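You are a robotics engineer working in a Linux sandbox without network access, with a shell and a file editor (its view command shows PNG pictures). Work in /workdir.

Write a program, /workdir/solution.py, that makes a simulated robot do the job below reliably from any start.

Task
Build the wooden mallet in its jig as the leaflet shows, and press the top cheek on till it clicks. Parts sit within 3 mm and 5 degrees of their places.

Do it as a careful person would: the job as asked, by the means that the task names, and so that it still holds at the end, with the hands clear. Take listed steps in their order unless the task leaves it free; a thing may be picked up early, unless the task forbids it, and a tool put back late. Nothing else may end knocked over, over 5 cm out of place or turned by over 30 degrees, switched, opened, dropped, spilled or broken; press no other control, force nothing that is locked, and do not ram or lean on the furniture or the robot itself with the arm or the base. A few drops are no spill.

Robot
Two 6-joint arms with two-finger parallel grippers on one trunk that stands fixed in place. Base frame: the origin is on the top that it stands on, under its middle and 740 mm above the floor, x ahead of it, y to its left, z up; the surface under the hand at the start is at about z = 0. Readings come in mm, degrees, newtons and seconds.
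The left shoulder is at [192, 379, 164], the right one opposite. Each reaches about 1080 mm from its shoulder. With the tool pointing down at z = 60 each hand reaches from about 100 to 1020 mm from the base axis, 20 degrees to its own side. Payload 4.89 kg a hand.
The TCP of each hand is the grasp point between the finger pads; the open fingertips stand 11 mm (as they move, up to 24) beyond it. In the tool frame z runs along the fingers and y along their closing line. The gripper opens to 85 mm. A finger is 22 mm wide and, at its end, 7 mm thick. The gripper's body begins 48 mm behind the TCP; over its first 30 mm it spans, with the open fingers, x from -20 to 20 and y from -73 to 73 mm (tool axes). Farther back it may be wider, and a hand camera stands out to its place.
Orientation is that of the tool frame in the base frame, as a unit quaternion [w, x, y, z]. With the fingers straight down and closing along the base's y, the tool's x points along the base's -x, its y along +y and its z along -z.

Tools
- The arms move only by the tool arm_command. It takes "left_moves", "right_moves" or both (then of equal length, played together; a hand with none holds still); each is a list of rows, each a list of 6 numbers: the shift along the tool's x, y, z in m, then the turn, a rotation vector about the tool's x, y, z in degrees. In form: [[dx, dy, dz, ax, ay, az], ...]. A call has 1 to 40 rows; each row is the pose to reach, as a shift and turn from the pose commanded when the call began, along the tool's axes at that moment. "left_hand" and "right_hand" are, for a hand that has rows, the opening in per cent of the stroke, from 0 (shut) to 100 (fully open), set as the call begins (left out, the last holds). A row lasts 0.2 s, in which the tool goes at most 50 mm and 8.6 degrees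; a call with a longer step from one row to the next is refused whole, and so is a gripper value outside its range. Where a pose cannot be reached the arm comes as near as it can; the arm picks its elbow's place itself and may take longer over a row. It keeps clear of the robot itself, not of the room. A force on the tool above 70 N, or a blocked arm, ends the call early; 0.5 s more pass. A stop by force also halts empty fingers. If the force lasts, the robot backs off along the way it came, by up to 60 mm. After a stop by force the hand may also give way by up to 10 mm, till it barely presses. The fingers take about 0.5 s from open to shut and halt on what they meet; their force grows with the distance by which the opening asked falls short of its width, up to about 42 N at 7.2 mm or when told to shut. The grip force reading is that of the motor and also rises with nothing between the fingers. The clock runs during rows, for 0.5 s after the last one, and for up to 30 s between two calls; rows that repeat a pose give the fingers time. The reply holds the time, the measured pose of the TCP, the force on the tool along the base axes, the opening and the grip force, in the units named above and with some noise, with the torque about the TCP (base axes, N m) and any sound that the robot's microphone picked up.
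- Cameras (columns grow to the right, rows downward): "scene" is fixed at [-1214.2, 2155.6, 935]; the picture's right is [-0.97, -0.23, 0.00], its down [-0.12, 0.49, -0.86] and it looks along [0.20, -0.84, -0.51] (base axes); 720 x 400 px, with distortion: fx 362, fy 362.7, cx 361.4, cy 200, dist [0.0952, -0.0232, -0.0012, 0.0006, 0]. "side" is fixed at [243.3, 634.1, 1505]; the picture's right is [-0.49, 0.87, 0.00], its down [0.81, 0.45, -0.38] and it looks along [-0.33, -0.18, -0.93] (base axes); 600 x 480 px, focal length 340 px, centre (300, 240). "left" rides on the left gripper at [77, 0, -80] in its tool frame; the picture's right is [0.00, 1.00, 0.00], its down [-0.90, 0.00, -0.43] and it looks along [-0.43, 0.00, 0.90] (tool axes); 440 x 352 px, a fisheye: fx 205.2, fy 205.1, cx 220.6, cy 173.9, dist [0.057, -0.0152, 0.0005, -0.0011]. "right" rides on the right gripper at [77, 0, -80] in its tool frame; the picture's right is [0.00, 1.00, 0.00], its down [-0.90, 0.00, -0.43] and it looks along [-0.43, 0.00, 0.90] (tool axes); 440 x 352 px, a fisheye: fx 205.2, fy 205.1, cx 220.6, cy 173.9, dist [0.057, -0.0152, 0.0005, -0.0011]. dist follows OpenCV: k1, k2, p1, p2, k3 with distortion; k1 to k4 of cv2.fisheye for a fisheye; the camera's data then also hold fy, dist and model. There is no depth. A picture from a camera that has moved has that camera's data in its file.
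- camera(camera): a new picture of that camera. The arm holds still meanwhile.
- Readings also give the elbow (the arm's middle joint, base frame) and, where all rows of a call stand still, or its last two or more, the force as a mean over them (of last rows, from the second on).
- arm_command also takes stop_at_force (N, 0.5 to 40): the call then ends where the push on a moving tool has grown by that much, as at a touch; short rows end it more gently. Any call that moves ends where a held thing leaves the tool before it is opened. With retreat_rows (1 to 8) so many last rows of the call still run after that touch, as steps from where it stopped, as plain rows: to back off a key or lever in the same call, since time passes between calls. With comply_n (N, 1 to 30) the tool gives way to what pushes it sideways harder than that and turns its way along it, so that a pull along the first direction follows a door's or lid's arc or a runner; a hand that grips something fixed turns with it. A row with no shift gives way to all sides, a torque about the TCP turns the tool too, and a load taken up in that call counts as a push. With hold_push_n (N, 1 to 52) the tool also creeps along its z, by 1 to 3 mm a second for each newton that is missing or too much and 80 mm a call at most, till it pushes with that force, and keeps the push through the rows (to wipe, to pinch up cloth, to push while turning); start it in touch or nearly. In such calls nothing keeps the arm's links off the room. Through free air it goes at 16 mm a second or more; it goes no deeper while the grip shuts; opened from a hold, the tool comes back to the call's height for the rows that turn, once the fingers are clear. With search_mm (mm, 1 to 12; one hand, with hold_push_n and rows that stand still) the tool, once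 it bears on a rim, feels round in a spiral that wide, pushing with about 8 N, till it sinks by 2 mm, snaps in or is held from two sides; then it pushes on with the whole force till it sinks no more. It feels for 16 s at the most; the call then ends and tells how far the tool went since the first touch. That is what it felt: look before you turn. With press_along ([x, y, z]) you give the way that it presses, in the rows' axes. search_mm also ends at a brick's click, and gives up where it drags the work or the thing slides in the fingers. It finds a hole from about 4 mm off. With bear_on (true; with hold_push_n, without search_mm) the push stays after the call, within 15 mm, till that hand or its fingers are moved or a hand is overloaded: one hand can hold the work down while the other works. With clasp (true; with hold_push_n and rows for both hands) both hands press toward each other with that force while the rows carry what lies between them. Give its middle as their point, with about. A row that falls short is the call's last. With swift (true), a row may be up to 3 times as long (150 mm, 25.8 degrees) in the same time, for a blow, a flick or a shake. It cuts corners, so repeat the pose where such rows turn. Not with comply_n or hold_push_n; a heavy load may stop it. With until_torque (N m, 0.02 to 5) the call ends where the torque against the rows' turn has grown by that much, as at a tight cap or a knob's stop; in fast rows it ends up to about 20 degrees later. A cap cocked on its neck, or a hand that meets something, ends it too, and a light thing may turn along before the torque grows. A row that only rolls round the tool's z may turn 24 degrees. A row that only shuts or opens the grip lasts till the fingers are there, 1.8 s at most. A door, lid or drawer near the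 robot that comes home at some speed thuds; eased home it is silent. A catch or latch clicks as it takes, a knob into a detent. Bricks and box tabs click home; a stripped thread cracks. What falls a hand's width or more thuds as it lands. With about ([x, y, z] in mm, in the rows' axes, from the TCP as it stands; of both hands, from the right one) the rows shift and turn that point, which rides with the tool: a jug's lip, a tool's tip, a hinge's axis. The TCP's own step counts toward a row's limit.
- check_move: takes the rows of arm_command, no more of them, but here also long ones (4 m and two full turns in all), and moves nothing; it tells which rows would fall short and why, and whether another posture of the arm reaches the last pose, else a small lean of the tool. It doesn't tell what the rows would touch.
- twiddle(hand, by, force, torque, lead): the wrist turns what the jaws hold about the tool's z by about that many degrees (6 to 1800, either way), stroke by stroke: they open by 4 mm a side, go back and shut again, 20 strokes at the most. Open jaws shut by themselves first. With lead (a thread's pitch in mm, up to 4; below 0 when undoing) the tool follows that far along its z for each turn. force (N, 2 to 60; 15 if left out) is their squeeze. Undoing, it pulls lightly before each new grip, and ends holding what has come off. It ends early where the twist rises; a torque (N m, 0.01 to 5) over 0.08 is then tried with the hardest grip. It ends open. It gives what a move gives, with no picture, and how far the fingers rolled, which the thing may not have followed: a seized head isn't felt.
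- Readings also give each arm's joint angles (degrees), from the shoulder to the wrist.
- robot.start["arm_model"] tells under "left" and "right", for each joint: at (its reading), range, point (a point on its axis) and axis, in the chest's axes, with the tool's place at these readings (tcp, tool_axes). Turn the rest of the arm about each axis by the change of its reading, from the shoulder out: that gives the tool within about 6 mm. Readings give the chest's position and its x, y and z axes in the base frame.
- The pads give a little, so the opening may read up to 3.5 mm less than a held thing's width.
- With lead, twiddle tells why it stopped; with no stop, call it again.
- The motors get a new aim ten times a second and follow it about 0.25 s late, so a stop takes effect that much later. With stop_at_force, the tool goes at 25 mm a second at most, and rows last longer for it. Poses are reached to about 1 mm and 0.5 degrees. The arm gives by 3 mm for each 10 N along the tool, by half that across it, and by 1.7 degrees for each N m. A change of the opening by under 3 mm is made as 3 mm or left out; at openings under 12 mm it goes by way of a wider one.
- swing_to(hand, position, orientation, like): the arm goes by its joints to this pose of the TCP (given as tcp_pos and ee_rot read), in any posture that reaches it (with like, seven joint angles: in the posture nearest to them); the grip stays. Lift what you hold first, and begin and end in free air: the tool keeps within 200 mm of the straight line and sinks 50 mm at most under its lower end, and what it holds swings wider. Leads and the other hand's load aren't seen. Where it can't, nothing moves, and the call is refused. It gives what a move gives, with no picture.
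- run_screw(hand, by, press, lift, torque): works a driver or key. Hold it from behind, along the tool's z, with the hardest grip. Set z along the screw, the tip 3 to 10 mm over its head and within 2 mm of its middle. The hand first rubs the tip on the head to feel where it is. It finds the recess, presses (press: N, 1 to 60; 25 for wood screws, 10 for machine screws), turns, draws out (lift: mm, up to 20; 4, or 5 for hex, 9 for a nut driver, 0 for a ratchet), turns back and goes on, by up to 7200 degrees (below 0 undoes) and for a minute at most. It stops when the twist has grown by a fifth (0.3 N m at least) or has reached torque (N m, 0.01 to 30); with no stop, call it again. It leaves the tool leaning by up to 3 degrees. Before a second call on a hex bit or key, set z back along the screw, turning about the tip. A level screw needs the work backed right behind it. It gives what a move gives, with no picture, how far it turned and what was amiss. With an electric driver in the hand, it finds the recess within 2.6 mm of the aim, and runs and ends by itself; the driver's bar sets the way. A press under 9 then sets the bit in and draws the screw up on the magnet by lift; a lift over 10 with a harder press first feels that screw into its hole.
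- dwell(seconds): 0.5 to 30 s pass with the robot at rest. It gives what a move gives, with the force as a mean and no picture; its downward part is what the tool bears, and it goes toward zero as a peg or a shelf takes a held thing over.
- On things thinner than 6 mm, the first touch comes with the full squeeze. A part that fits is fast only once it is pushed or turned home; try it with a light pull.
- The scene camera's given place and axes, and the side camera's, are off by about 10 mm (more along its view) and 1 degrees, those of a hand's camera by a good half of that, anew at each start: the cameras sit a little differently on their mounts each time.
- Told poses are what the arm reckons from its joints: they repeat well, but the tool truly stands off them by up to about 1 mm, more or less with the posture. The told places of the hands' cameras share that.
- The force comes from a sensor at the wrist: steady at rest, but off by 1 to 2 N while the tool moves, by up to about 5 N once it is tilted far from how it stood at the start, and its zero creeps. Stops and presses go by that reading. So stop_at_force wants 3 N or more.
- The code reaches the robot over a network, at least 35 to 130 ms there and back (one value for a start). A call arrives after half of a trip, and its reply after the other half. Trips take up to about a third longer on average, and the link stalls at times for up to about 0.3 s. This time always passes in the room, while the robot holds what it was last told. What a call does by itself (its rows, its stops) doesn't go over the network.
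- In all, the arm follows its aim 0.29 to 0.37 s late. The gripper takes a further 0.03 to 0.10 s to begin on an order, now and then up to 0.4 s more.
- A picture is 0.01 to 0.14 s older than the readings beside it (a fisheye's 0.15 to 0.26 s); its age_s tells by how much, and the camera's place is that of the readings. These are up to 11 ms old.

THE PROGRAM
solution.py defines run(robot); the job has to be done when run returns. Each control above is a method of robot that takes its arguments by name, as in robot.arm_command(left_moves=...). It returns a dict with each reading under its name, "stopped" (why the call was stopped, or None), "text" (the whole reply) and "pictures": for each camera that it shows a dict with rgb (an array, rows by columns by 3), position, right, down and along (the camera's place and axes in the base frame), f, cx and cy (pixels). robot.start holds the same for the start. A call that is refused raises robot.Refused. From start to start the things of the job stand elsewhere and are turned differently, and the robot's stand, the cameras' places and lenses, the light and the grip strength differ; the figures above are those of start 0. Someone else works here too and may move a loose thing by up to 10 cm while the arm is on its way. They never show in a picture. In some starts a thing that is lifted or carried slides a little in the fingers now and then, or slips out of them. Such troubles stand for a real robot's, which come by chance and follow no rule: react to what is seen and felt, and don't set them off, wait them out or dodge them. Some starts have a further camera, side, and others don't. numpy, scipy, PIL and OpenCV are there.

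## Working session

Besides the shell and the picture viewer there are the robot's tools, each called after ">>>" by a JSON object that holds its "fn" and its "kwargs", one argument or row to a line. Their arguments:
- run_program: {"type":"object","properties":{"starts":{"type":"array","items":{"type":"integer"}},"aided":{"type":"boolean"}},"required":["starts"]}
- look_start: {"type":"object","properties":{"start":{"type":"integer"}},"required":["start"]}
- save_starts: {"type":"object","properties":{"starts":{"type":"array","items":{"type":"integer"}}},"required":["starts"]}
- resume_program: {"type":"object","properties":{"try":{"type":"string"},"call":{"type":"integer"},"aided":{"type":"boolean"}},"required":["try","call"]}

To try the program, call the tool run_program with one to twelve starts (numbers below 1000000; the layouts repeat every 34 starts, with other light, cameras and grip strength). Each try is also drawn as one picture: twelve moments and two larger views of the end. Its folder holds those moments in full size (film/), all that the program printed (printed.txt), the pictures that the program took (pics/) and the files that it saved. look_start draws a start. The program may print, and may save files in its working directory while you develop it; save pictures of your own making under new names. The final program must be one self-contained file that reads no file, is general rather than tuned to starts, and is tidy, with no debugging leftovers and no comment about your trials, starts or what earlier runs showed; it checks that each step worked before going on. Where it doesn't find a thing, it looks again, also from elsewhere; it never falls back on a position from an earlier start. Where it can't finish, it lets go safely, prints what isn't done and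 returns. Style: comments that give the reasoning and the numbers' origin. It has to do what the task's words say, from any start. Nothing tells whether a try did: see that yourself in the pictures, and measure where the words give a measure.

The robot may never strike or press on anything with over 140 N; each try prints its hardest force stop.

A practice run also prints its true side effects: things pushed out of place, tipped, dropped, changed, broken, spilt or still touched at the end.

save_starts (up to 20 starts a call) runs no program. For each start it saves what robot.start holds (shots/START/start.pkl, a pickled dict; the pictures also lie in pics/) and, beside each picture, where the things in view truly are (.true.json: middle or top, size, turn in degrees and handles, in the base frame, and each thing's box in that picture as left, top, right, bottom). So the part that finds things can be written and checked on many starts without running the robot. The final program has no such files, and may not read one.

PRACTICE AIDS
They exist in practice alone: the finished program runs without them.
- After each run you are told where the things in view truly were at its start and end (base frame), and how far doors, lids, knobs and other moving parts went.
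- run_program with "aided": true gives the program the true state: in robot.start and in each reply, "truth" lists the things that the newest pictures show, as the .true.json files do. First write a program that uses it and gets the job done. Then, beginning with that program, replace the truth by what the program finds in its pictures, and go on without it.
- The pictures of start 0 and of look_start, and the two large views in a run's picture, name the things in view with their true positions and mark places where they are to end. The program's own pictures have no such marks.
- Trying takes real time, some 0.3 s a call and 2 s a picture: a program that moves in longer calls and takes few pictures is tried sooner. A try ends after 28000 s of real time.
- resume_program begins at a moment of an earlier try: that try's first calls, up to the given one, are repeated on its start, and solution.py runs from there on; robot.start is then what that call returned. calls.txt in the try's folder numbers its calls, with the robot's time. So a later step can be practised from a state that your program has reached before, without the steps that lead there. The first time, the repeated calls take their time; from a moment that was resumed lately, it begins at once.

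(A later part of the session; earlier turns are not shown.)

```bash
cd /workdir && sed -n 1430,1895p solution.py
```

```text
        floor = relief(others)
        # Each look is from another side than the last one that ended in doubt.
        side = (0, 45, -45, 90, -90)[self.doubts % 5]

        def likeliest(guesses, *plays):
            # A free fit can always gain a little by a false tilt, so it has to beat a level one clearly.
            return max((fitted(twin, pictures, play, others, handicap=0.07 * (play is TUMBLED))
                        for guess in guesses for twin in guess.twins() for play in plays), default=Trial(0, last))

        def searched(best, radius):
            area = np.add.outer(best.body.centre[:2], [-radius, radius])
            flat = [trial for trial in flat_trials([name], pictures, area, others) if not overlap(trial.body, others)]
            best = max(likeliest([best.body], LYING, TUMBLED),
                       likeliest([trial.body for trial in sorted(flat)[-2:]], LYING))
            if pictures and best.score < CERTAIN:
                guesses = TopView(pictures, 30, area, 2).tumbled(name, lambda points: floor[cell_of(points)])
                best = max(best, likeliest(guesses, TUMBLED))
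            return best

        pictures = self.close_views(last.centre, near, (side - 30, side + 30), tilts)
        best = likeliest([last], LYING, TUMBLED)
        if best.score < CERTAIN:
            pictures += self.close_views(last.centre * [1, 1, 0], 300, (side + 60, side, side - 60), (15, 35))
            best = searched(Trial(0, last), 230)
            if best.score > SURE / 2 and (best.score < CERTAIN or lean(best.body.pose) > 1):
                pictures = self.close_views(best.body.centre, near, (side - 60, side, side + 60), (-5, 40)) or pictures
                best = searched(best, 130)
        for z in (0, STEPS[name][2, 3]):  # nothing comes to rest just off the mat, or just off its seat
            level = frame(*best.body.centre[:2], z, heading(best.body.pose)) @ frame(*-last.shape.middle[:2])
            off = abs(difference(level, best.body.pose)).max()
            if 0.1 < off < 12:
                trial = likeliest([Body(name, level)], LYING)
                best = Trial(best.score, trial.body) if off < 3 else max(best, trial)
        self.doubts += best.score < CERTAIN
        if best.score > SURE - 0.05:
            self.bodies[name] = best.body
        return name in self.bodies


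# ---------------------------------------------------------------------------
# The job

# How far above its place a part first meets what it goes into: stops, pegs, or the gap between the blocks.
ENTRY = {"pegged cheek": 8.0, "far block": 30.0, "near block": 30.0, "handle": THICK, "top cheek": 11.0}
# The 3 mm and 5 degrees that the task allows, less the error of measuring.
TOLERANCE = np.array([2.3, 2.3, 2.5, 3, 3, 3])
# How much further off a part may be and still be in: the handle can be slid along its slot, and the top
# cheek sticks on its pegs till it is pressed.
SLACK = {"handle": np.array([0, 30, 0, 0, 0, 0]), "top cheek": np.array([0, 0, 5, 2, 2, 0])}


class Builder(Workshop):
    """Carries out the leaflet's steps."""

    def __init__(self, robot):
        super().__init__(robot)
        self.mishaps = []  # the grips with which the present step has gone wrong
        self.regrips = 0
        self.taken_from = None  # where the held part lay

    def build(self):
        self.insist(self.survey)
        for name in STEPS:
            self.build_in(name)
        self.insist(self.press)
        self.insist(self.inspect)

    def insist(self, step):
        for _ in range(2):
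            try:
                return step()
            except Setback as setback:
                print(f"{step.__name__}: {setback}")
                self.let_go()
        return step()

    def build_in(self, name):
        """Goes on till the part is seen in its place."""
        self.mishaps, self.regrips, unsure = [], 0, name not in self.bodies
        for _ in range(18):
            try:
                if self.held:
                    self.put_aside()
                self.grip = None
                if unsure:
                    self.find_again(name)
                if self.is_in(name):
                    self.built.append(name)
                    return
                unsure = self.advance(self.bodies[name])
            except Setback as setback:
                print(f"{name}: {setback}")
                unsure = True
                if self.grip and (self.still_held() or not self.held):  # a slip is not the grip's fault
                    self.mishaps.append(self.grip)
                if not self.still_held():
                    self.let_go()
        raise Failure(f"the {name} would not go in")

    def misfit(self, name):
        """The nudge from a part's place to where it is."""
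        body, head = self.bodies[name], self.bodies["jig"].pose.copy()
        if self.built:  # the head has 1.2 mm of play in the jig; halfway is near enough to both
            head[:2, 3] = (head[:2, 3] + self.bodies["pegged cheek"].place[:2]) / 2
        miss = min((difference(goal, body.pose) for goal in goals(name, head)), key=np.linalg.norm)
        return miss

    def is_in(self, name):
        if name == "top cheek" and self.clicked():
            return True
        return (abs(self.misfit(name)) < TOLERANCE + SLACK.get(name, 0)).all()

    def cost(self, grip):
        """Grips like one that has gone wrong cost more."""
        return grip.cost + sum(60 / (20 + np.linalg.norm(difference(grip.tool, other.tool))) for other in self.mishaps)

    def picks(self, arm, body):
        """The best grips with which a hand can take the part as it lies."""
        grips = [grip for grip in righting_grips(body) + shifting_grips(body) if abs(grip.at(body.pose)[5]) < 55]
        grips = usable(self.room(arm, without=body.name), grips, body.pose)
        return sorted(grips, key=lambda grip: self.cost(grip) + abs(grip.at(body.pose)[5]) / 8)[:10]

    def finals(self, name):
        """The grips with which the left hand can bring a part into its place, each with the index of its goal."""
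        room, grips = self.room(self.left, without=name), [grip for grip in flat_grips(name) if grip.firm]
        return sorted(((grip, turn) for turn, goal in enumerate(goals(name, self.bodies["jig"].pose))
                       for grip in usable(room, grips, goal)), key=lambda final: self.cost(final[0]))

    def advance(self, body):
        """Builds the part in, or else moves it to where it can be better gripped.  Returns whether it was moved."""
        direct = self.direct_grip(body)
        # After three mishaps the part is tried from another place, if there is one to be had.
        for arm in () if direct and len(self.mishaps) < 3 else (self.left, self.right):
            grip, spot = self.find_spot(arm, body, self.picks(arm, body))
            if grip:
                self.use(arm)
                if not self.take(body, grip):
                    return False
                if not self.put_down(spot):
                    raise Setback("there is no clear way")
                self.mishaps = []
                return True
        if not direct:
            self.doubts += 1
            self.drag(body)
            return True
        self.use(self.left)
        if body.name == "top cheek":  # the last chance to get at the handle; a falling cheek may even have shifted it
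            self.find_again("handle")
            if not self.is_in("handle"):
                self.built.remove("handle")
                self.build_in("handle")
            self.align_handle(1.0)
        grip, turn = direct
        self.grip = grip
        head = self.sight(body.name, grip.at(goals(body.name, self.bodies["jig"].pose)[turn]))
        if not self.take(body, grip):
            return False
        self.check_lift()
        self.seat(goals(body.name, head)[turn])
        return True

    def direct_grip(self, body):
        """The best of the final grips that can take the part as it lies, if it lies flat on the mat."""
        if lean(body.pose) > 1 or body.place[2] > 1:
            return None
        finals, room = self.finals(body.name), self.room(self.left, without=body.name)
        picks = usable(self.room(self.left), [grip for grip, _ in finals], body.pose)
        places = goals(body.name, self.bodies["jig"].pose)
        return next(((grip, turn) for grip, turn in [final for final in finals if final[0] in picks][:12]
                     if passable(room, body, grip, places[turn], ENTRY[body.name] + LIFT)), None)

    def find_spot(self, arm, body, picks):
        """One of the grips and a free spot on the mat for it, from which the left hand can go on."""
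        room, left_room = self.room(arm, body.name), self.room(self.left, body.name)
        free, finals = widen(room.tight, 22) == 0, [grip for grip, _ in self.finals(body.name)[:16]]

        def suits(pose):
            if not free[cell_of(apply(pose, body.shape.rim))].all():
                return False
            # Two grips must do for the next step, so that it still works if the part lands a little off.
            grips = finals if lean(pose) < 1 else righting_grips(Body(body.name, pose))
            return len(usable(left_room, grips, pose, margin=MARGIN + 10)) >= min(2, len(grips))

        spots = np.array(list(itertools.product(range(120, 560, 25), range(-200, 900, 25), range(-180, 180, 20))))
        effort = (np.linalg.norm(spots[:, :2] - body.centre[:2], axis=1)
                  + np.linalg.norm(spots[:, :2] - self.bodies["jig"].place[:2], axis=1) / 2
                  + abs(wrap(spots[:, 2] - heading(body.pose))) / 2)
        blocked = 0
        for x, y, yaw in spots[effort.argsort()] if picks else ():
            spot = frame(x, y, 0, yaw)
            for grip in usable(room, picks, spot, setting_down=True)[:3] if suits(spot) else ():
                can_tip = grip.width != THICK or room.allows(grip.tipping(spot), WIDE_OPEN).all()
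                if can_tip and suits(spot @ grip.stance):
                    if passable(room, body, grip, spot @ grip.stance, LIFT):
                        return grip, spot
                    blocked += 1
            if blocked > 40:
                break
        return None, None

    def sight(self, name, pose):
        """The head's frame, measured in the very posture that will bring the part, so that the arm's errors cancel."""
        names = (["jig"] if name == "pegged cheek" else ["pegged cheek"] if "block" in name
                 else ["far block", "near block"])
        self.arm.set_fingers(85)
        jig = self.bodies["jig"]
        if name == "handle":  # from its own grip the blocks are too far off
            pictures = self.views(apply(jig.pose, [0, 0, BOARD_TOP + 2 * THICK]), 170)
        else:
            self.go(raised(pose, RISE + 10))
            pictures = [self.snap()]
        marks = [Body(mark, self.bodies[mark].pose) for mark in names]
        fit(marks, pictures, (3, 2, 1.5), LYING / 10, self.others(*names))
        if len(marks) == 1:
            centre, yaw = marks[0].place, heading(marks[0].pose)
        else:
            line = marks[0].place - marks[1].place
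            centre, yaw = (marks[0].place + marks[1].place) / 2, np.degrees(np.arctan2(line[1], line[0]))
        return frame(*centre[:2], 0, heading(jig.pose) + wrap(yaw - heading(jig.pose), 180))

    def grasp(self, body, grip):
        """Shuts the fingers on the part.  Returns False if a last look at it calls for another plan."""
        arm, others, self.grip = self.arm, self.others(body.name), grip
        arm.set_fingers(85)
        self.go(raised(grip.at(body.pose), RISE))
        pictures, planned = [self.snap()], body.pose
        # A wide search can catch the wrong edges, so it has to beat the close one.
        play = LYING if lean(planned) < 1 else np.full(6, 1.5)
        seen = max(fitted(body, pictures, np.minimum(play, 1.5), others),
                   fitted(body, pictures, play, others, (8, 5, 3, 2, 1.5), handicap=0.03))
        if seen.score < SURE - 0.05:
            raise Setback("it is not where it was")
        body.pose = seen.body.pose
        if abs(difference(planned, body.pose)).max() > 3:
            return False
        pose = grip.at(body.pose)
        arm.set_fingers(grip.opening)
        arm.follow([raised(pose, 35)])
        if not arm.shift(pose[:3], stop_at_force=8) and arm.pose[2] > pose[2] + 2:
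            raise Setback("the fingers met something on their way down")
        arm.set_fingers(0)
        if not grip.width - 4.5 < arm.width < grip.width + 6:
            raise Setback(f"the fingers shut to {arm.width:.0f} mm")
        self.held, self.in_hand, self.taken_from = body, np.linalg.inv(arm.tool) @ body.pose, body.pose
        return True

    def take(self, body, grip):
        """Picks the part up.  Returns False if a last look at it calls for another plan."""
        if not self.grasp(body, grip):
            return False
        arm, others, picture = self.arm, self.others(body.name), self.snap()
        # The shutting fingers can only have pushed the part along their closing line, and turned it on the spot.
        across, upright = np.abs(np.rint([grip.tool[:3, 1], body.pose[2, :3]]))
        fit([body], [picture], (4, 3, 2, 1.5), np.r_[0.03 + 2 * across, 0.01 + 2 * upright], others)
        self.in_hand = np.linalg.inv(arm.tool) @ body.pose
        if not arm.rise(LIFT) or not self.still_held():
            raise Setback("it did not come up")
        return True

    def check_lift(self):
        """Puts a part back that has slid in the fingers, as little of it is left between the pads then."""
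        in_hand = self.in_hand
        # If it slides every time, it only sags under its own weight, and that is allowed for.
        if (not self.measure_hold() or self.in_hand is not in_hand) and self.regrips < 2:
            self.arm.shift(self.arm.pose[:3] - (LIFT + 2) * UP, 5, stop_at_force=5)
            self.let_go()
            self.grip, self.regrips = None, self.regrips + 1
            raise Setback("it has slid in the fingers, and is put back")

    def align_handle(self, allowed):
        """Slides the handle along its slot, without lifting it, till it is seen within so many mm of its place."""
        for _ in range(3):
            if not self.is_in("handle"):
                raise Setback("the handle is out of its slot")
            handle, miss = self.bodies["handle"], self.misfit("handle")[1]
            if abs(miss) < allowed:
                return
            grips = self.picks(self.left, handle)
            if grips and self.grasp(handle, grips[0]):
                self.arm.shift(self.arm.aim[:3, 3] - miss * handle.pose[:3, 1], 3, stop_at_force=15)
                self.let_go()
            self.find_again("handle")

    def still_held(self):
        return bool(self.held) and self.arm.width > self.grip.width - 5

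    def measure_hold(self):
        """Checks that the part is still in the fingers, and enters it if it has slid.  Returns whether it was seen."""
        if not self.still_held():
            raise Setback("it slipped out of the fingers")
        picture, body = self.snap(), self.held
        seen = slid(body, self.grip.pinch, picture, self.others(body.name))
        change = difference(body.pose, seen.body.pose)
        # Smaller changes are the measurement's own scatter, which is worst for the handle.
        scatter = [2, 4, 4.5, 2, 2, 2] if body.name == "handle" else [2, 3, 3, 2, 2, 2]
        if seen.score > SURE and (abs(change) > scatter).any():
            body.pose, self.in_hand = seen.body.pose, np.linalg.inv(self.arm.tool) @ seen.body.pose
        return seen.score > SURE + 0.05

    def carrying(self, part_pose):
        """The tool pose that brings the held part to this pose."""
        return tool_pose(part_pose @ np.linalg.inv(self.in_hand))

    def seat(self, goal):
        """Lowers the held part into its place, and lets go of it there."""
        arm, body = self.arm, self.held
        entry = ENTRY[body.name]
        seated = 5.5 if body.name == "top cheek" else 2.5  # halfway down its pegs, the pressing does the rest
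        # The handle is tightest at its waist; the other parts are aimed by their middle.
        key = np.array([0, 84, 0] if body.name == "handle" else [0, 0, 0])

        def shortfall():
            return (arm.tool @ self.in_hand)[2, 3] - goal[2, 3]

        for _ in range(3):
            self.go(raised(self.carrying(goal), entry + LIFT))
            for _ in range(2):
                # If fresh grips do not help either, the light is at fault, and touch has to do.
                if not self.measure_hold() and len(self.mishaps) < 2:
                    raise Setback("it cannot be made out in the fingers")
                arm.follow([raised(self.carrying(goal), entry + 4)], 10, stop_at_force=8)
            miss = apply(goal, key) - apply(arm.tool @ self.in_hand, key)
            home = arm.pose[:3] + miss * [1, 1, 0] - shortfall() * UP
            arm.shift(home + (entry + 1) * UP, stop_at_force=8)
            arm.shift(home - 5 * UP, 4, stop_at_force=12)
            if shortfall() > seated and self.still_held():  # it rests on a rim, so the hand feels round for the way in
                arm.push_down(12, 2, search_mm=3.5)
                arm.shift(np.r_[arm.pose[:2], home[2] - 5], 4, stop_at_force=12)
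            if shortfall() > seated or not self.still_held():
                self.measure_hold()  # or it hangs lower in the fingers than was thought
            if shortfall() < seated + 1 or body.name == "top cheek" and self.clicked():
                self.let_go()
                body.pose = goal
                return
            arm.rise(entry + 8 - shortfall())
        raise Setback("it does not go in")

    def let_go(self):
        """Opens just enough to clear the part, and rises."""
        arm = self.arm
        if self.held:
            self.held.pose = arm.tool @ self.in_hand
            self.held = None
            arm.set_fingers(self.grip.opening)
        elif arm.width < 60:
            arm.set_fingers(arm.width + 10)
        arm.rise(RISE)

    def lower_to(self, part_pose):
        """Brings the held part to this pose, and feels for what it rests on.  Returns False if there is no way."""
        if not self.travel(raised(self.carrying(part_pose), LIFT)):
            return False
        self.measure_hold()
        self.arm.follow([raised(self.carrying(part_pose), LIFT / 2)], 10, stop_at_force=6)
        self.arm.shift(raised(self.carrying(part_pose), -8)[:3], 5, stop_at_force=6)
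        return True

    def put_down(self, spot):
        """Sets the held part down on the mat, and tips it over if it is held by its faces.

        Returns False if there is no way to the spot.
        """
        arm, body, grip = self.arm, self.held, self.grip
        if not self.lower_to(spot @ grip.stance):
            return False
        if grip.width == THICK and self.still_held():
            arm.set_fingers(85)
            self.held, body.pose = None, spot
            arm.follow(grip.tipping(spot), 12, stop_at_force=10)
            arm.rise(RISE)
        else:
            self.let_go()
            body.pose = spot @ grip.stance
        return True

    def put_here(self):
        """Lowers what the hand holds on to whatever is under it, and lets go."""
        if self.still_held():
            self.arm.shift(self.arm.pose[:3] * [1, 1, 0], 5, stop_at_force=5)
        self.let_go()

    def put_aside(self):
        """Sets the held part down where it can be taken afresh, or else where it came from, or else right here."""
        grip, spot = self.find_spot(self.arm, self.held, [self.grip])
        if grip and self.put_down(spot):
            return
        if self.lower_to(self.taken_from):
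            self.let_go()
        else:
            self.put_here()

    def touch(self, body, point, onward=np.zeros(3)):
        """Sets the shut fingertips on a point of a part, with room to go onward.  Returns False if they cannot."""
        arm = self.arm
        arm.set_fingers(0)
        room, outline = self.room(arm, body.name), self.outline()
        # As upright as the arm can come; when tilted, the fingertips press with a corner.
        tilts = (*range(0, 32, 4), *range(-8, -56, -8))
        poses = np.array([(0, 0, 0, yaw, tilt, 0) for tilt in tilts for yaw in (0, 30, -30, 60, -60)], float)
        poses[:, :3] = point - [apply(tool_frames(pose), [-11 * np.sign(pose[4]), 0, fingertip(0)]) for pose in poses]
        for ends in (0 * UP, RISE * UP, onward, onward + RISE * UP):
            poses = poses[room.allows(poses + [*ends, 0, 0, 0], outline, margin=MARGIN + 3)]
        pose = next((pose for pose in poses[:6] if self.travel(raised(pose, 30))), None)
        if pose is not None:
            arm.shift(pose[:3] - 4 * UP, 5, stop_at_force=5)
        return pose is not None

    def drag(self, body):
        """Draws a part that no grip fits 40 mm towards more room; the pads hold better on wood than the mat does."""
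        self.use(self.left)
        space = cv2.distanceTransform(np.uint8(self.room(without=body.name).tight == 0), cv2.DIST_L2, 3)
        rim = apply(body.pose, body.shape.rim)
        way = max(40 * body.shape.ring, key=lambda way: sum(space[cell_of(rim + k * way)].mean() for k in (0.5, 1)))
        if not self.touch(body, body.centre + THICK / 2 * UP, way):
            raise Setback("neither hand can get at it")
        self.arm.push_down(6, 4)
        self.arm.shift(self.arm.aim[:3, 3] + way, 5, stop_at_force=15)
        self.arm.rise(RISE)
        body.pose = frame(*way) @ body.pose

    def press(self):
        """Presses the top cheek with the shut fingertips till it clicks: in its middle, then over the pegs."""
        cheek = self.bodies["top cheek"]
        for along in (0, 30, -30, 0):
            if not self.touch(cheek, apply(cheek.pose, [along, 0, THICK])):
                continue
            for force in (30, 50):  # push fits take up to 45 N
                self.arm.push_down(force, 10)
                if self.clicked():
                    break
            self.arm.rise(RISE)
            if self.clicked():
                return
        raise Failure("the top cheek has not clicked")

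    def clicked(self):
        return any("snap" in sound or "click" in sound for sound in self.left.sounds)

    def inspect(self):
        """A last look at the two parts that are still in plain view.  The pressing can shift the handle a little."""
        for name in ("handle", "top cheek"):
            self.find_again(name)
        self.align_handle(1.7)
        for name in ("handle", "top cheek"):
            if not (abs(self.misfit(name)) < TOLERANCE).all():
                raise Failure(f"the {name} is not in its place")

    def withdraw(self):
        """Sets down what the hand may still hold, and takes the hand clear."""
        with contextlib.suppress(Setback):
            if self.still_held():
                self.put_aside()
        with contextlib.suppress(Setback):
            self.put_here()


def run(robot):
    builder = Builder(robot)
    try:
        builder.build()
        print("The mallet is built, and its top cheek has clicked.")
    except (Failure, Setback) as failure:
        missing = [name for name in STEPS if name not in builder.built]
        print(f"Not done: {failure}.  Parts not built in: {', '.join(missing) or 'none'}.")
        builder.withdraw()
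```

>>> {"fn": "run_program", "kwargs": {
  "starts": [200,201,202,203,204,205,206,207,208,209,210,211]
}}

```text
start 200: the program ran to its end; ended at 363 s after 199 calls; force stops 0; side effects: none; picture: runs/030_start200/film.png
truly, at the start (base frame, mm): pegged mallet cheek middle [125.0, 684.0, 25.0], turned 49.0 degrees; mallet core block middle [256.0, 800.0, 10.0], turned -115.0 degrees; mallet core block middle [489.0, 249.0, 10.0], turned -107.0 degrees; mallet handle middle [385.0, 509.0, 9.0], turned -89.0 degrees; smooth mallet cheek middle [126.0, 217.0, 10.0], turned -147.0 degrees; new sanding sleeve middle [260.0, 75.0, 38.0], turned -90.0 degrees; spindle knob middle [290.0, -245.0, 166.0], turned -90.0 degrees; sander leaflet middle [599.0, -245.0, 133.0], turned -90.0 degrees; drum washer middle [290.0, -245.0, 149.0], turned -90.0 degrees; worn sanding sleeve middle [290.0, -245.0, 106.0], turned -90.0 degrees; spindle sanding machine middle [291.0, -245.0, 85.0], turned -90.0 degrees
truly, at the end (base frame, mm): pegged mallet cheek middle [272.0, 565.0, 37.0], turned 90.0 degrees; mallet core block middle [311.0, 565.0, 41.0], turned -90.0 degrees; mallet core block middle [233.0, 565.0, 41.0], turned -90.0 degrees; mallet handle middle [273.0, 453.0, 40.0], turned -90.0 degrees; smooth mallet cheek middle [272.0, 565.0, 60.0], turned -90.0 degrees; spindle knob middle [290.0, -245.0, 166.0], turned -90.0 degrees; drum washer middle [290.0, -245.0, 149.0], turned -90.0 degrees; mallet leaflet middle [595.0, 547.0, 133.0], turned -96.0 degrees; worn sanding sleeve middle [290.0, -245.0, 106.0], turned -90.0 degrees; sander leaflet middle [599.0, -245.0, 133.0], turned -90.0 degrees; spindle sanding machine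 middle [291.0, -245.0, 85.0], turned -90.0 degrees
The mallet is built, and its top cheek has clicked.

start 201: the program ran to its end; ended at 499 s after 265 calls; force stops 0; side effects: none; picture: runs/030_start201/film.png
truly, at the start (base frame, mm): pegged mallet cheek middle [350.0, 813.0, 25.0], turned -138.0 degrees; mallet core block middle [395.0, 682.0, 10.0], turned -83.0 degrees; mallet core block middle [359.0, 254.0, 10.0], turned -108.0 degrees; mallet handle middle [408.0, 473.0, 9.0], turned -94.0 degrees; smooth mallet cheek middle [207.0, 197.0, 10.0], turned -142.0 degrees; mallet leaflet middle [591.0, 406.0, 133.0], turned -94.0 degrees; sander leaflet middle [599.0, -245.0, 133.0], turned -90.0 degrees; spindle knob middle [290.0, -245.0, 166.0], turned -90.0 degrees; drum washer middle [290.0, -245.0, 149.0], turned -90.0 degrees; new sanding sleeve middle [260.0, 75.0, 38.0], turned -90.0 degrees; worn sanding sleeve middle [290.0, -245.0, 106.0], turned -90.0 degrees
truly, at the end (base frame, mm): pegged mallet cheek middle [273.0, 565.0, 37.0], turned -90.0 degrees; mallet core block middle [312.0, 565.0, 41.0], turned -90.0 degrees; mallet core block middle [233.0, 566.0, 41.0], turned -90.0 degrees; mallet handle middle [271.0, 452.0, 40.0], turned -90.0 degrees; smooth mallet cheek middle [273.0, 565.0, 60.0], turned -90.0 degrees; spindle knob middle [290.0, -245.0, 166.0], turned -90.0 degrees; drum washer middle [290.0, -245.0, 149.0], turned -90.0 degrees; worn sanding sleeve middle [290.0, -245.0, 106.0], turned -90.0 degrees; sander leaflet middle [599.0, -245.0, 133.0], turned -90.0 degrees; mallet leaflet middle [591.0, 406.0, 133.0], turned -94.0 degrees; spindle sanding machine middle [291.0, -245.0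, 85.0], turned -90.0 degrees
near block: it did not come up
top cheek: the arm did not get to its goal (stopped in row 5 (left hand): the held thing left the tool; the commanded pose is now the measured one)
The mallet is built, and its top cheek has clicked.

start 202: the program ran to its end; ended at 435 s after 231 calls; force stops 0; side effects: none; picture: runs/030_start202/film.png
truly, at the start (base frame, mm): pegged mallet cheek middle [234.0, 596.0, 25.0], turned 45.0 degrees; mallet core block middle [424.0, 694.0, 10.0], turned 146.0 degrees; mallet core block middle [416.0, 151.0, 10.0], turned -103.0 degrees; mallet handle middle [401.0, 418.0, 9.0], turned -74.0 degrees; smooth mallet cheek middle [192.0, 118.0, 10.0], turned -93.0 degrees; new sanding sleeve middle [260.0, -25.0, 38.0], turned -90.0 degrees; mallet leaflet middle [614.0, 368.0, 133.0], turned -93.0 degrees; spindle knob middle [290.0, -345.0, 166.0], turned -90.0 degrees; drum washer middle [290.0, -345.0, 149.0], turned -90.0 degrees; sander leaflet middle [599.0, -345.0, 133.0], turned -90.0 degrees; worn sanding sleeve middle [290.0, -345.0, 106.0], turned -90.0 degrees
truly, at the end (base frame, mm): pegged mallet cheek middle [273.0, 466.0, 37.0], turned -90.0 degrees; mallet core block middle [312.0, 466.0, 41.0], turned -90.0 degrees; mallet core block middle [233.0, 466.0, 41.0], turned -90.0 degrees; mallet handle middle [272.0, 352.0, 40.0], turned -90.0 degrees; smooth mallet cheek middle [273.0, 466.0, 60.0], turned -90.0 degrees; spindle knob middle [290.0, -345.0, 166.0], turned -90.0 degrees; drum washer middle [290.0, -345.0, 149.0], turned -90.0 degrees; worn sanding sleeve middle [290.0, -345.0, 106.0], turned -90.0 degrees; mallet leaflet middle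 [614.0, 368.0, 133.0], turned -93.0 degrees; sander leaflet middle [599.0, -345.0, 133.0], turned -90.0 degrees; spindle sanding machine middle [291.0, -345.0, 85.0], turned -90.0 degrees
top cheek: the fingers shut to 0 mm
The mallet is built, and its top cheek has clicked.

start 203: the program ran to its end; ended at 520 s after 261 calls; force stops 0; side effects: none; picture: runs/030_start203/film.png
truly, at the start (base frame, mm): pegged mallet cheek middle [93.0, 643.0, 25.0], turned 33.0 degrees; mallet core block middle [356.0, 727.0, 10.0], turned 119.0 degrees; mallet core block middle [417.0, 245.0, 10.0], turned -64.0 degrees; mallet handle middle [408.0, 469.0, 9.0], turned -99.0 degrees; smooth mallet cheek middle [335.0, 146.0, 10.0], turned -91.0 degrees; mallet leaflet middle [587.0, 493.0, 133.0], turned -91.0 degrees; new sanding sleeve middle [260.0, 75.0, 38.0], turned -90.0 degrees; spindle knob middle [290.0, -245.0, 166.0], turned -90.0 degrees; drum washer middle [290.0, -245.0, 149.0], turned -90.0 degrees; sander leaflet middle [599.0, -245.0, 133.0], turned -90.0 degrees; worn sanding sleeve middle [290.0, -245.0, 106.0], turned -90.0 degrees
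truly, at the end (base frame, mm): pegged mallet cheek middle [273.0, 565.0, 37.0], turned -90.0 degrees; mallet core block middle [312.0, 565.0, 41.0], turned -90.0 degrees; mallet core block middle [233.0, 565.0, 41.0], turned -90.0 degrees; mallet handle middle [271.0, 452.0, 40.0], turned -91.0 degrees; smooth mallet cheek middle [273.0, 565.0, 60.0], turned 90.0 degrees; spindle knob middle [290.0, -245.0, 166.0], turned -90.0 degrees; drum washer middle [290.0, -245.0, 149.0], turned -90.0 degrees; mallet leaflet middle [587.0, 493.0, 133.0], turned -91.0 degrees; worn sanding sleeve middle [290.0, -245.0, 106.0], turned -90.0 degrees; sander leaflet middle [599.0, -245.0, 133.0], turned -90.0 degrees; spindle sanding machine middle [291.0, -245.0, 85.0], turned -90.0 degrees
far block: it is not where it was
near block: the arm did not get to its goal (stopped in row 4 (left hand): the held thing left the tool; the commanded pose is now the measured one)
The mallet is built, and its top cheek has clicked.

start 204: the program ran to its end; ended at 402 s after 220 calls; force stops 0; side effects: none; picture: runs/030_start204/film.png
truly, at the start (base frame, mm): pegged mallet cheek middle [215.0, 729.0, 25.0], turned -34.0 degrees; mallet core block middle [373.0, 687.0, 10.0], turned -104.0 degrees; mallet core block middle [428.0, 239.0, 10.0], turned -117.0 degrees; mallet handle middle [441.0, 454.0, 9.0], turned -81.0 degrees; smooth mallet cheek middle [181.0, 176.0, 10.0], turned 1.0 degrees; new sanding sleeve middle [260.0, 75.0, 38.0], turned -90.0 degrees; spindle knob middle [290.0, -245.0, 166.0], turned -90.0 degrees; drum washer middle [290.0, -245.0, 149.0], turned -90.0 degrees; sander leaflet middle [599.0, -245.0, 133.0], turned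 -90.0 degrees; worn sanding sleeve middle [290.0, -245.0, 106.0], turned -90.0 degrees; mallet leaflet middle [601.0, 365.0, 133.0], turned -90.0 degrees; spindle sanding machine middle [291.0, -245.0, 85.0], turned -90.0 degrees
truly, at the end (base frame, mm): pegged mallet cheek middle [272.0, 566.0, 37.0], turned 90.0 degrees; mallet core block middle [311.0, 565.0, 41.0], turned -90.0 degrees; mallet core block middle [232.0, 566.0, 41.0], turned -90.0 degrees; mallet handle middle [271.0, 453.0, 40.0], turned -90.0 degrees; smooth mallet cheek middle [272.0, 566.0, 60.0], turned 90.0 degrees; spindle knob middle [290.0, -245.0, 166.0], turned -90.0 degrees; drum washer middle [290.0, -245.0, 149.0], turned -90.0 degrees; worn sanding sleeve middle [290.0, -245.0, 106.0], turned -90.0 degrees; sander leaflet middle [599.0, -245.0, 133.0], turned -90.0 degrees; spindle sanding machine middle [291.0, -245.0, 85.0], turned -90.0 degrees; mallet leaflet middle [601.0, 365.0, 133.0], turned -90.0 degrees
handle: it did not come up
The mallet is built, and its top cheek has clicked.

start 205: the program ran to its end; ended at 375 s after 201 calls; force stops 0; side effects: none; picture: runs/030_start205/film.png
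truly, at the start (base frame, mm): pegged mallet cheek middle [237.0, 599.0, 25.0], turned -119.0 degrees; mallet core block middle [362.0, 707.0, 10.0], turned 86.0 degrees; mallet core block middle [391.0, 183.0, 10.0], turned -105.0 degrees; mallet handle middle [403.0, 415.0, 9.0], turned -79.0 degrees; smooth mallet cheek middle [242.0, 107.0, 10.0], turned 39.0 degrees; new sanding sleeve middle [260.0, -25.0, 38.0], turned -90.0 degrees; mallet leaflet middle [609.0, 438.0, 133.0], turned -98.0 degrees; sander leaflet middle [599.0, -345.0, 133.0], turned -90.0 degrees; worn sanding sleeve middle [290.0, -345.0, 106.0], turned -90.0 degrees
truly, at the end (base frame, mm): pegged mallet cheek middle [273.0, 466.0, 37.0], turned -90.0 degrees; mallet core block middle [312.0, 466.0, 41.0], turned -90.0 degrees; mallet core block middle [233.0, 466.0, 41.0], turned -90.0 degrees; mallet handle middle [273.0, 352.0, 40.0], turned -90.0 degrees; smooth mallet cheek middle [273.0, 466.0, 60.0], turned 90.0 degrees; spindle knob middle [290.0, -345.0, 166.0], turned -90.0 degrees; drum washer middle [290.0, -345.0, 149.0], turned -90.0 degrees; mallet leaflet middle [609.0, 438.0, 133.0], turned -98.0 degrees; worn sanding sleeve middle [290.0, -345.0, 106.0], turned -90.0 degrees; sander leaflet middle [599.0, -345.0, 133.0], turned -90.0 degrees; spindle sanding machine middle [291.0, -345.0, 85.0], turned -90.0 degrees
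The mallet is built, and its top cheek has clicked.

start 206: the program ran to its end; ended at 334 s after 182 calls; force stops 0; side effects: none; picture: runs/030_start206/film.png
truly, at the start (base frame, mm): pegged mallet cheek middle [192.0, 716.0, 25.0], turned -94.0 degrees; mallet core block middle [424.0, 719.0, 10.0], turned -140.0 degrees; mallet core block middle [263.0, 217.0, 10.0], turned -64.0 degrees; mallet handle middle [403.0, 451.0, 9.0], turned -89.0 degrees; smooth mallet cheek middle [104.0, 203.0, 10.0], turned 169.0 degrees; mallet leaflet middle [563.0, 407.0, 133.0], turned -83.0 degrees; new sanding sleeve middle [260.0, 75.0, 38.0], turned -90.0 degrees; spindle knob middle [290.0, -245.0, 166.0], turned -90.0 degrees; drum washer middle [290.0, -245.0, 149.0], turned -90.0 degrees; worn sanding sleeve middle [290.0, -245.0, 106.0], turned -90.0 degrees; spindle sanding machine middle [291.0, -245.0, 85.0], turned -90.0 degrees
truly, at the end (base frame, mm): pegged mallet cheek middle [273.0, 566.0, 37.0], turned -90.0 degrees; mallet core block middle [312.0, 566.0, 41.0], turned -90.0 degrees; mallet core block middle [234.0, 566.0, 41.0], turned -90.0 degrees; mallet handle middle [272.0, 452.0, 40.0], turned -90.0 degrees; smooth mallet cheek middle [273.0, 566.0, 60.0], turned -90.0 degrees; spindle knob middle [290.0, -245.0, 166.0], turned -90.0 degrees; drum washer middle [290.0, -245.0, 149.0], turned -90.0 degrees; worn sanding sleeve middle [290.0, -245.0, 106.0], turned -90.0 degrees; mallet leaflet middle [563.0, 407.0, 133.0], turned -83.0 degrees; sander leaflet middle [599.0, -245.0, 133.0], turned -90.0 degrees; spindle sanding machine middle [291.0, -245.0, 85.0], turned -90.0 degrees
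The mallet is built, and its top cheek has clicked.

start 207: the program ran to its end; ended at 363 s after 199 calls; force stops 0; side effects: none; picture: runs/030_start207/film.png
truly, at the start (base frame, mm): pegged mallet cheek middle [176.0, 697.0, 25.0], turned -111.0 degrees; mallet core block middle [454.0, 608.0, 10.0], turned -1.0 degrees; mallet core block middle [400.0, 80.0, 10.0], turned -118.0 degrees; mallet handle middle [410.0, 372.0, 9.0], turned -102.0 degrees; smooth mallet cheek middle [244.0, 93.0, 10.0], turned -100.0 degrees; new sanding sleeve middle [260.0, -25.0, 38.0], turned -90.0 degrees; spindle knob middle [290.0, -345.0, 166.0], turned -90.0 degrees; sander leaflet middle [599.0, -345.0, 133.0], turned -90.0 degrees; drum washer middle [290.0, -345.0, 149.0], turned -90.0 degrees; worn sanding sleeve middle [290.0, -345.0, 106.0], turned -90.0 degrees
truly, at the end (base frame, mm): pegged mallet cheek middle [272.0, 466.0, 37.0], turned -90.0 degrees; mallet core block middle [312.0, 465.0, 41.0], turned -90.0 degrees; mallet core block middle [233.0, 466.0, 41.0], turned -90.0 degrees; mallet handle middle [273.0, 353.0, 40.0], turned -90.0 degrees; smooth mallet cheek middle [272.0, 466.0, 60.0], turned -90.0 degrees; spindle knob middle [290.0, -345.0, 166.0], turned -90.0 degrees; drum washer middle [290.0, -345.0, 149.0], turned -90.0 degrees; mallet leaflet middle [624.0, 443.0, 133.0], turned -93.0 degrees; worn sanding sleeve middle [290.0, -345.0, 106.0], turned -90.0 degrees; sander leaflet middle [599.0, -345.0, 133.0], turned -90.0 degrees; spindle sanding machine middle [291.0, -345.0, 85.0], turned -90.0 degrees
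The mallet is built, and its top cheek has clicked.

start 208: the program ran to its end; ended at 472 s after 240 calls; force stops 0; side effects: none; picture: runs/030_start208/film.png
truly, at the start (base frame, mm): pegged mallet cheek middle [180.0, 693.0, 25.0], turned 84.0 degrees; mallet core block middle [349.0, 700.0, 10.0], turned -116.0 degrees; mallet core block middle [315.0, 216.0, 10.0], turned -62.0 degrees; mallet handle middle [402.0, 471.0, 9.0], turned -94.0 degrees; smooth mallet cheek middle [79.0, 270.0, 10.0], turned -126.0 degrees; mallet leaflet middle [560.0, 452.0, 133.0], turned -91.0 degrees; new sanding sleeve middle [260.0, 75.0, 38.0], turned -90.0 degrees; spindle knob middle [290.0, -245.0, 166.0], turned -90.0 degrees; drum washer middle [290.0, -245.0, 149.0], turned -90.0 degrees; worn sanding sleeve middle [290.0, -245.0, 106.0], turned -90.0 degrees; spindle sanding machine middle [291.0, -245.0, 85.0], turned -90.0 degrees; sander leaflet middle [599.0, -245.0, 133.0], turned -90.0 degrees
truly, at the end (base frame, mm): pegged mallet cheek middle [273.0, 565.0, 37.0], turned -90.0 degrees; mallet core block middle [312.0, 565.0, 41.0], turned -90.0 degrees; mallet core block middle [234.0, 565.0, 41.0], turned -90.0 degrees; mallet handle middle [273.0, 452.0, 40.0], turned -90.0 degrees; smooth mallet cheek middle [273.0, 565.0, 60.0], turned -90.0 degrees; spindle knob middle [290.0, -245.0, 166.0], turned -90.0 degrees; drum washer middle [290.0, -245.0, 149.0], turned -90.0 degrees; mallet leaflet middle [560.0, 452.0, 133.0], turned -91.0 degrees; worn sanding sleeve middle [290.0, -245.0, 106.0], turned -90.0 degrees; sander leaflet middle [599.0, -245.0, 133.0], turned -90.0 degrees; spindle sanding machine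 middle [291.0, -245.0, 85.0], turned -90.0 degrees
handle: it did not come up
The mallet is built, and its top cheek has clicked.

start 209: the program ran to its end; ended at 458 s after 232 calls; force stops 0; side effects: none; picture: runs/030_start209/film.png
truly, at the start (base frame, mm): pegged mallet cheek middle [63.0, 638.0, 25.0], turned 97.0 degrees; mallet core block middle [325.0, 735.0, 10.0], turned -59.0 degrees; mallet core block middle [417.0, 224.0, 10.0], turned -118.0 degrees; mallet handle middle [438.0, 450.0, 9.0], turned -94.0 degrees; smooth mallet cheek middle [293.0, 210.0, 10.0], turned 13.0 degrees; mallet leaflet middle [592.0, 408.0, 133.0], turned -91.0 degrees; new sanding sleeve middle [260.0, 75.0, 38.0], turned -90.0 degrees; spindle knob middle [290.0, -245.0, 166.0], turned -90.0 degrees; drum washer middle [290.0, -245.0, 149.0], turned -90.0 degrees; sander leaflet middle [599.0, -245.0, 133.0], turned -90.0 degrees; worn sanding sleeve middle [290.0, -245.0, 106.0], turned -90.0 degrees; spindle sanding machine middle [291.0, -245.0, 85.0], turned -90.0 degrees
truly, at the end (base frame, mm): pegged mallet cheek middle [273.0, 565.0, 37.0], turned 90.0 degrees; mallet core block middle [312.0, 565.0, 41.0], turned -90.0 degrees; mallet core block middle [233.0, 566.0, 41.0], turned -90.0 degrees; mallet handle middle [271.0, 452.0, 40.0], turned -91.0 degrees; smooth mallet cheek middle [273.0, 565.0, 60.0], turned 90.0 degrees; spindle knob middle [290.0, -245.0, 166.0], turned -90.0 degrees; drum washer middle [290.0, -245.0, 149.0], turned -90.0 degrees; worn sanding sleeve middle [290.0, -245.0, 106.0], turned -90.0 degrees; sander leaflet middle [599.0, -245.0, 133.0], turned -90.0 degrees; mallet leaflet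 middle [592.0, 408.0, 133.0], turned -91.0 degrees; spindle sanding machine middle [291.0, -245.0, 85.0], turned -90.0 degrees
near block: the fingers met something on their way down
handle: the arm did not get to its goal (stopped in row 5 (left hand): the held thing left the tool; the commanded pose is now the measured one)
The mallet is built, and its top cheek has clicked.

start 210: the program ran to its end; ended at 480 s after 258 calls; force stops 0; side effects: none; picture: runs/030_start210/film.png
truly, at the start (base frame, mm): pegged mallet cheek middle [100.0, 657.0, 25.0], turned 7.0 degrees; mallet core block middle [292.0, 789.0, 10.0], turned 32.0 degrees; mallet core block middle [386.0, 204.0, 10.0], turned -117.0 degrees; mallet handle middle [437.0, 470.0, 9.0], turned 85.0 degrees; smooth mallet cheek middle [263.0, 193.0, 10.0], turned -103.0 degrees; spindle knob middle [290.0, -245.0, 166.0], turned -90.0 degrees; mallet leaflet middle [605.0, 391.0, 133.0], turned -84.0 degrees; drum washer middle [290.0, -245.0, 149.0], turned -90.0 degrees; new sanding sleeve middle [260.0, 75.0, 38.0], turned -90.0 degrees; worn sanding sleeve middle [290.0, -245.0, 106.0], turned -90.0 degrees; spindle sanding machine middle [291.0, -245.0, 85.0], turned -90.0 degrees; sander leaflet middle [599.0, -245.0, 133.0], turned -90.0 degrees
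truly, at the end (base frame, mm): pegged mallet cheek middle [273.0, 566.0, 37.0], turned -90.0 degrees; mallet core block middle [312.0, 566.0, 41.0], turned -90.0 degrees; mallet core block middle [233.0, 566.0, 41.0], turned -90.0 degrees; mallet handle middle [273.0, 453.0, 40.0], turned -90.0 degrees; smooth mallet cheek middle [273.0, 566.0, 60.0], turned -90.0 degrees; spindle knob middle [290.0, -245.0, 166.0], turned -90.0 degrees; drum washer middle [290.0, -245.0, 149.0], turned -90.0 degrees; worn sanding sleeve middle [290.0, -245.0, 106.0], turned -90.0 degrees; sander leaflet middle [599.0, -245.0, 133.0], turned -90.0 degrees; spindle sanding machine middle [291.0, -245.0, 85.0], turned -90.0 degrees; mallet leaflet middle [605.0, 391.0, 133.0], turned -84.0 degrees
top cheek: it did not come up
top cheek: it did not come up
The mallet is built, and its top cheek has clicked.

start 211: the program ran to its end; ended at 400 s after 210 calls; force stops 1, the hardest at 70 N; side effects: none; picture: runs/030_start211/film.png
truly, at the start (base frame, mm): pegged mallet cheek middle [284.0, 414.0, 25.0], turned -32.0 degrees; mallet core block middle [405.0, 451.0, 10.0], turned 107.0 degrees; mallet core block middle [350.0, -46.0, 10.0], turned -92.0 degrees; mallet handle middle [408.0, 236.0, 9.0], turned -92.0 degrees; smooth mallet cheek middle [197.0, -91.0, 10.0], turned 121.0 degrees; mallet leaflet middle [599.0, 263.0, 133.0], turned -84.0 degrees; label feeder middle [301.0, 1000.0, 38.0], turned -90.0 degrees; new sanding sleeve middle [260.0, -225.0, 38.0], turned -90.0 degrees
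truly, at the end (base frame, mm): pegged mallet cheek middle [273.0, 265.0, 37.0], turned -90.0 degrees; mallet core block middle [312.0, 265.0, 41.0], turned -90.0 degrees; mallet core block middle [233.0, 266.0, 41.0], turned -90.0 degrees; mallet handle middle [273.0, 153.0, 40.0], turned -90.0 degrees; smooth mallet cheek middle [273.0, 265.0, 60.0], turned 90.0 degrees; mallet leaflet middle [599.0, 263.0, 133.0], turned -84.0 degrees; spindle knob middle [290.0, -545.0, 166.0], turned -90.0 degrees; drum washer middle [290.0, -545.0, 149.0], turned -90.0 degrees; worn sanding sleeve middle [290.0, -545.0, 106.0], turned -90.0 degrees; new sanding sleeve middle [260.0, -225.0, 38.0], turned -90.0 degrees; sander leaflet middle [599.0, -545.0, 133.0], turned -90.0 degrees; spindle sanding machine middle [291.0, -545.0, 85.0], turned -90.0 degrees
far block: the fingers shut to 0 mm
The mallet is built, and its top cheek has clicked.
```

```bash
cd /workdir && ls runs/030_start211 && head -c 1500 runs/030_start211/calls.txt && echo && grep -n -iE 'stop|force' runs/030_start211/calls.txt | cut -c1-260 | head -60
```

```text
calls.txt
film
film.png
pics
printed.txt
solution.py
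1 1.1 s arm_command
2 2.5 s arm_command
3 5.5 s arm_command
4 8.0 s arm_command
5 8.1 s camera
6 10.9 s arm_command
7 11.0 s camera
8 16.3 s arm_command
9 16.4 s camera
10 21.7 s arm_command
11 21.8 s camera
12 27.3 s arm_command
13 28.3 s arm_command
14 28.4 s camera
15 33.9 s arm_command
16 35.5 s arm_command
17 35.6 s camera
18 61.2 s arm_command
19 61.3 s camera
20 64.9 s arm_command
21 65.0 s camera
22 68.8 s arm_command
23 68.8 s camera
24 72.4 s arm_command
25 72.5 s camera
26 76.1 s arm_command
27 76.1 s camera
28 78.5 s arm_command
29 80.8 s arm_command
30 80.9 s camera
31 82.0 s arm_command
32 85.1 s arm_command
33 85.2 s camera
34 86.6 s arm_command
35 87.8 s arm_command
36 90.2 s arm_command
37 92.0 s arm_command
38 92.1 s camera
39 93.8 s arm_command
40 93.8 s camera
41 98.2 s arm_command
42 98.3 s camera
43 101.2 s arm_command
44 101.2 s camera
45 103.3 s arm_command
46 104.6 s arm_command
47 106.2 s arm_command
48 107.5 s arm_command
49 109.5 s arm_command
50 110.7 s arm_command
51 114.3 s arm_command
52 114.4 s camera
53 117.9 s arm_command
54 118.0 s camera
55 121.2 s arm_command
56 123.1 s arm_command
57 123.1 s camera
58 124.2 s arm_command
59 129.7 s arm_command
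60 132.6 s arm_command
61 132.6 s camera
62 134.0 s arm_command
63 135.2 s arm_command
64 137.7 s arm_command
65 140.1 s arm_command
66 141.0 s arm_command
67 144.0 s arm_command
68 145.5 s arm_command
69 151.1 s arm_command
70 154.7 s arm_command
71 154.8 s camera
72 159.5 s arm_command
73 159.5 s
```

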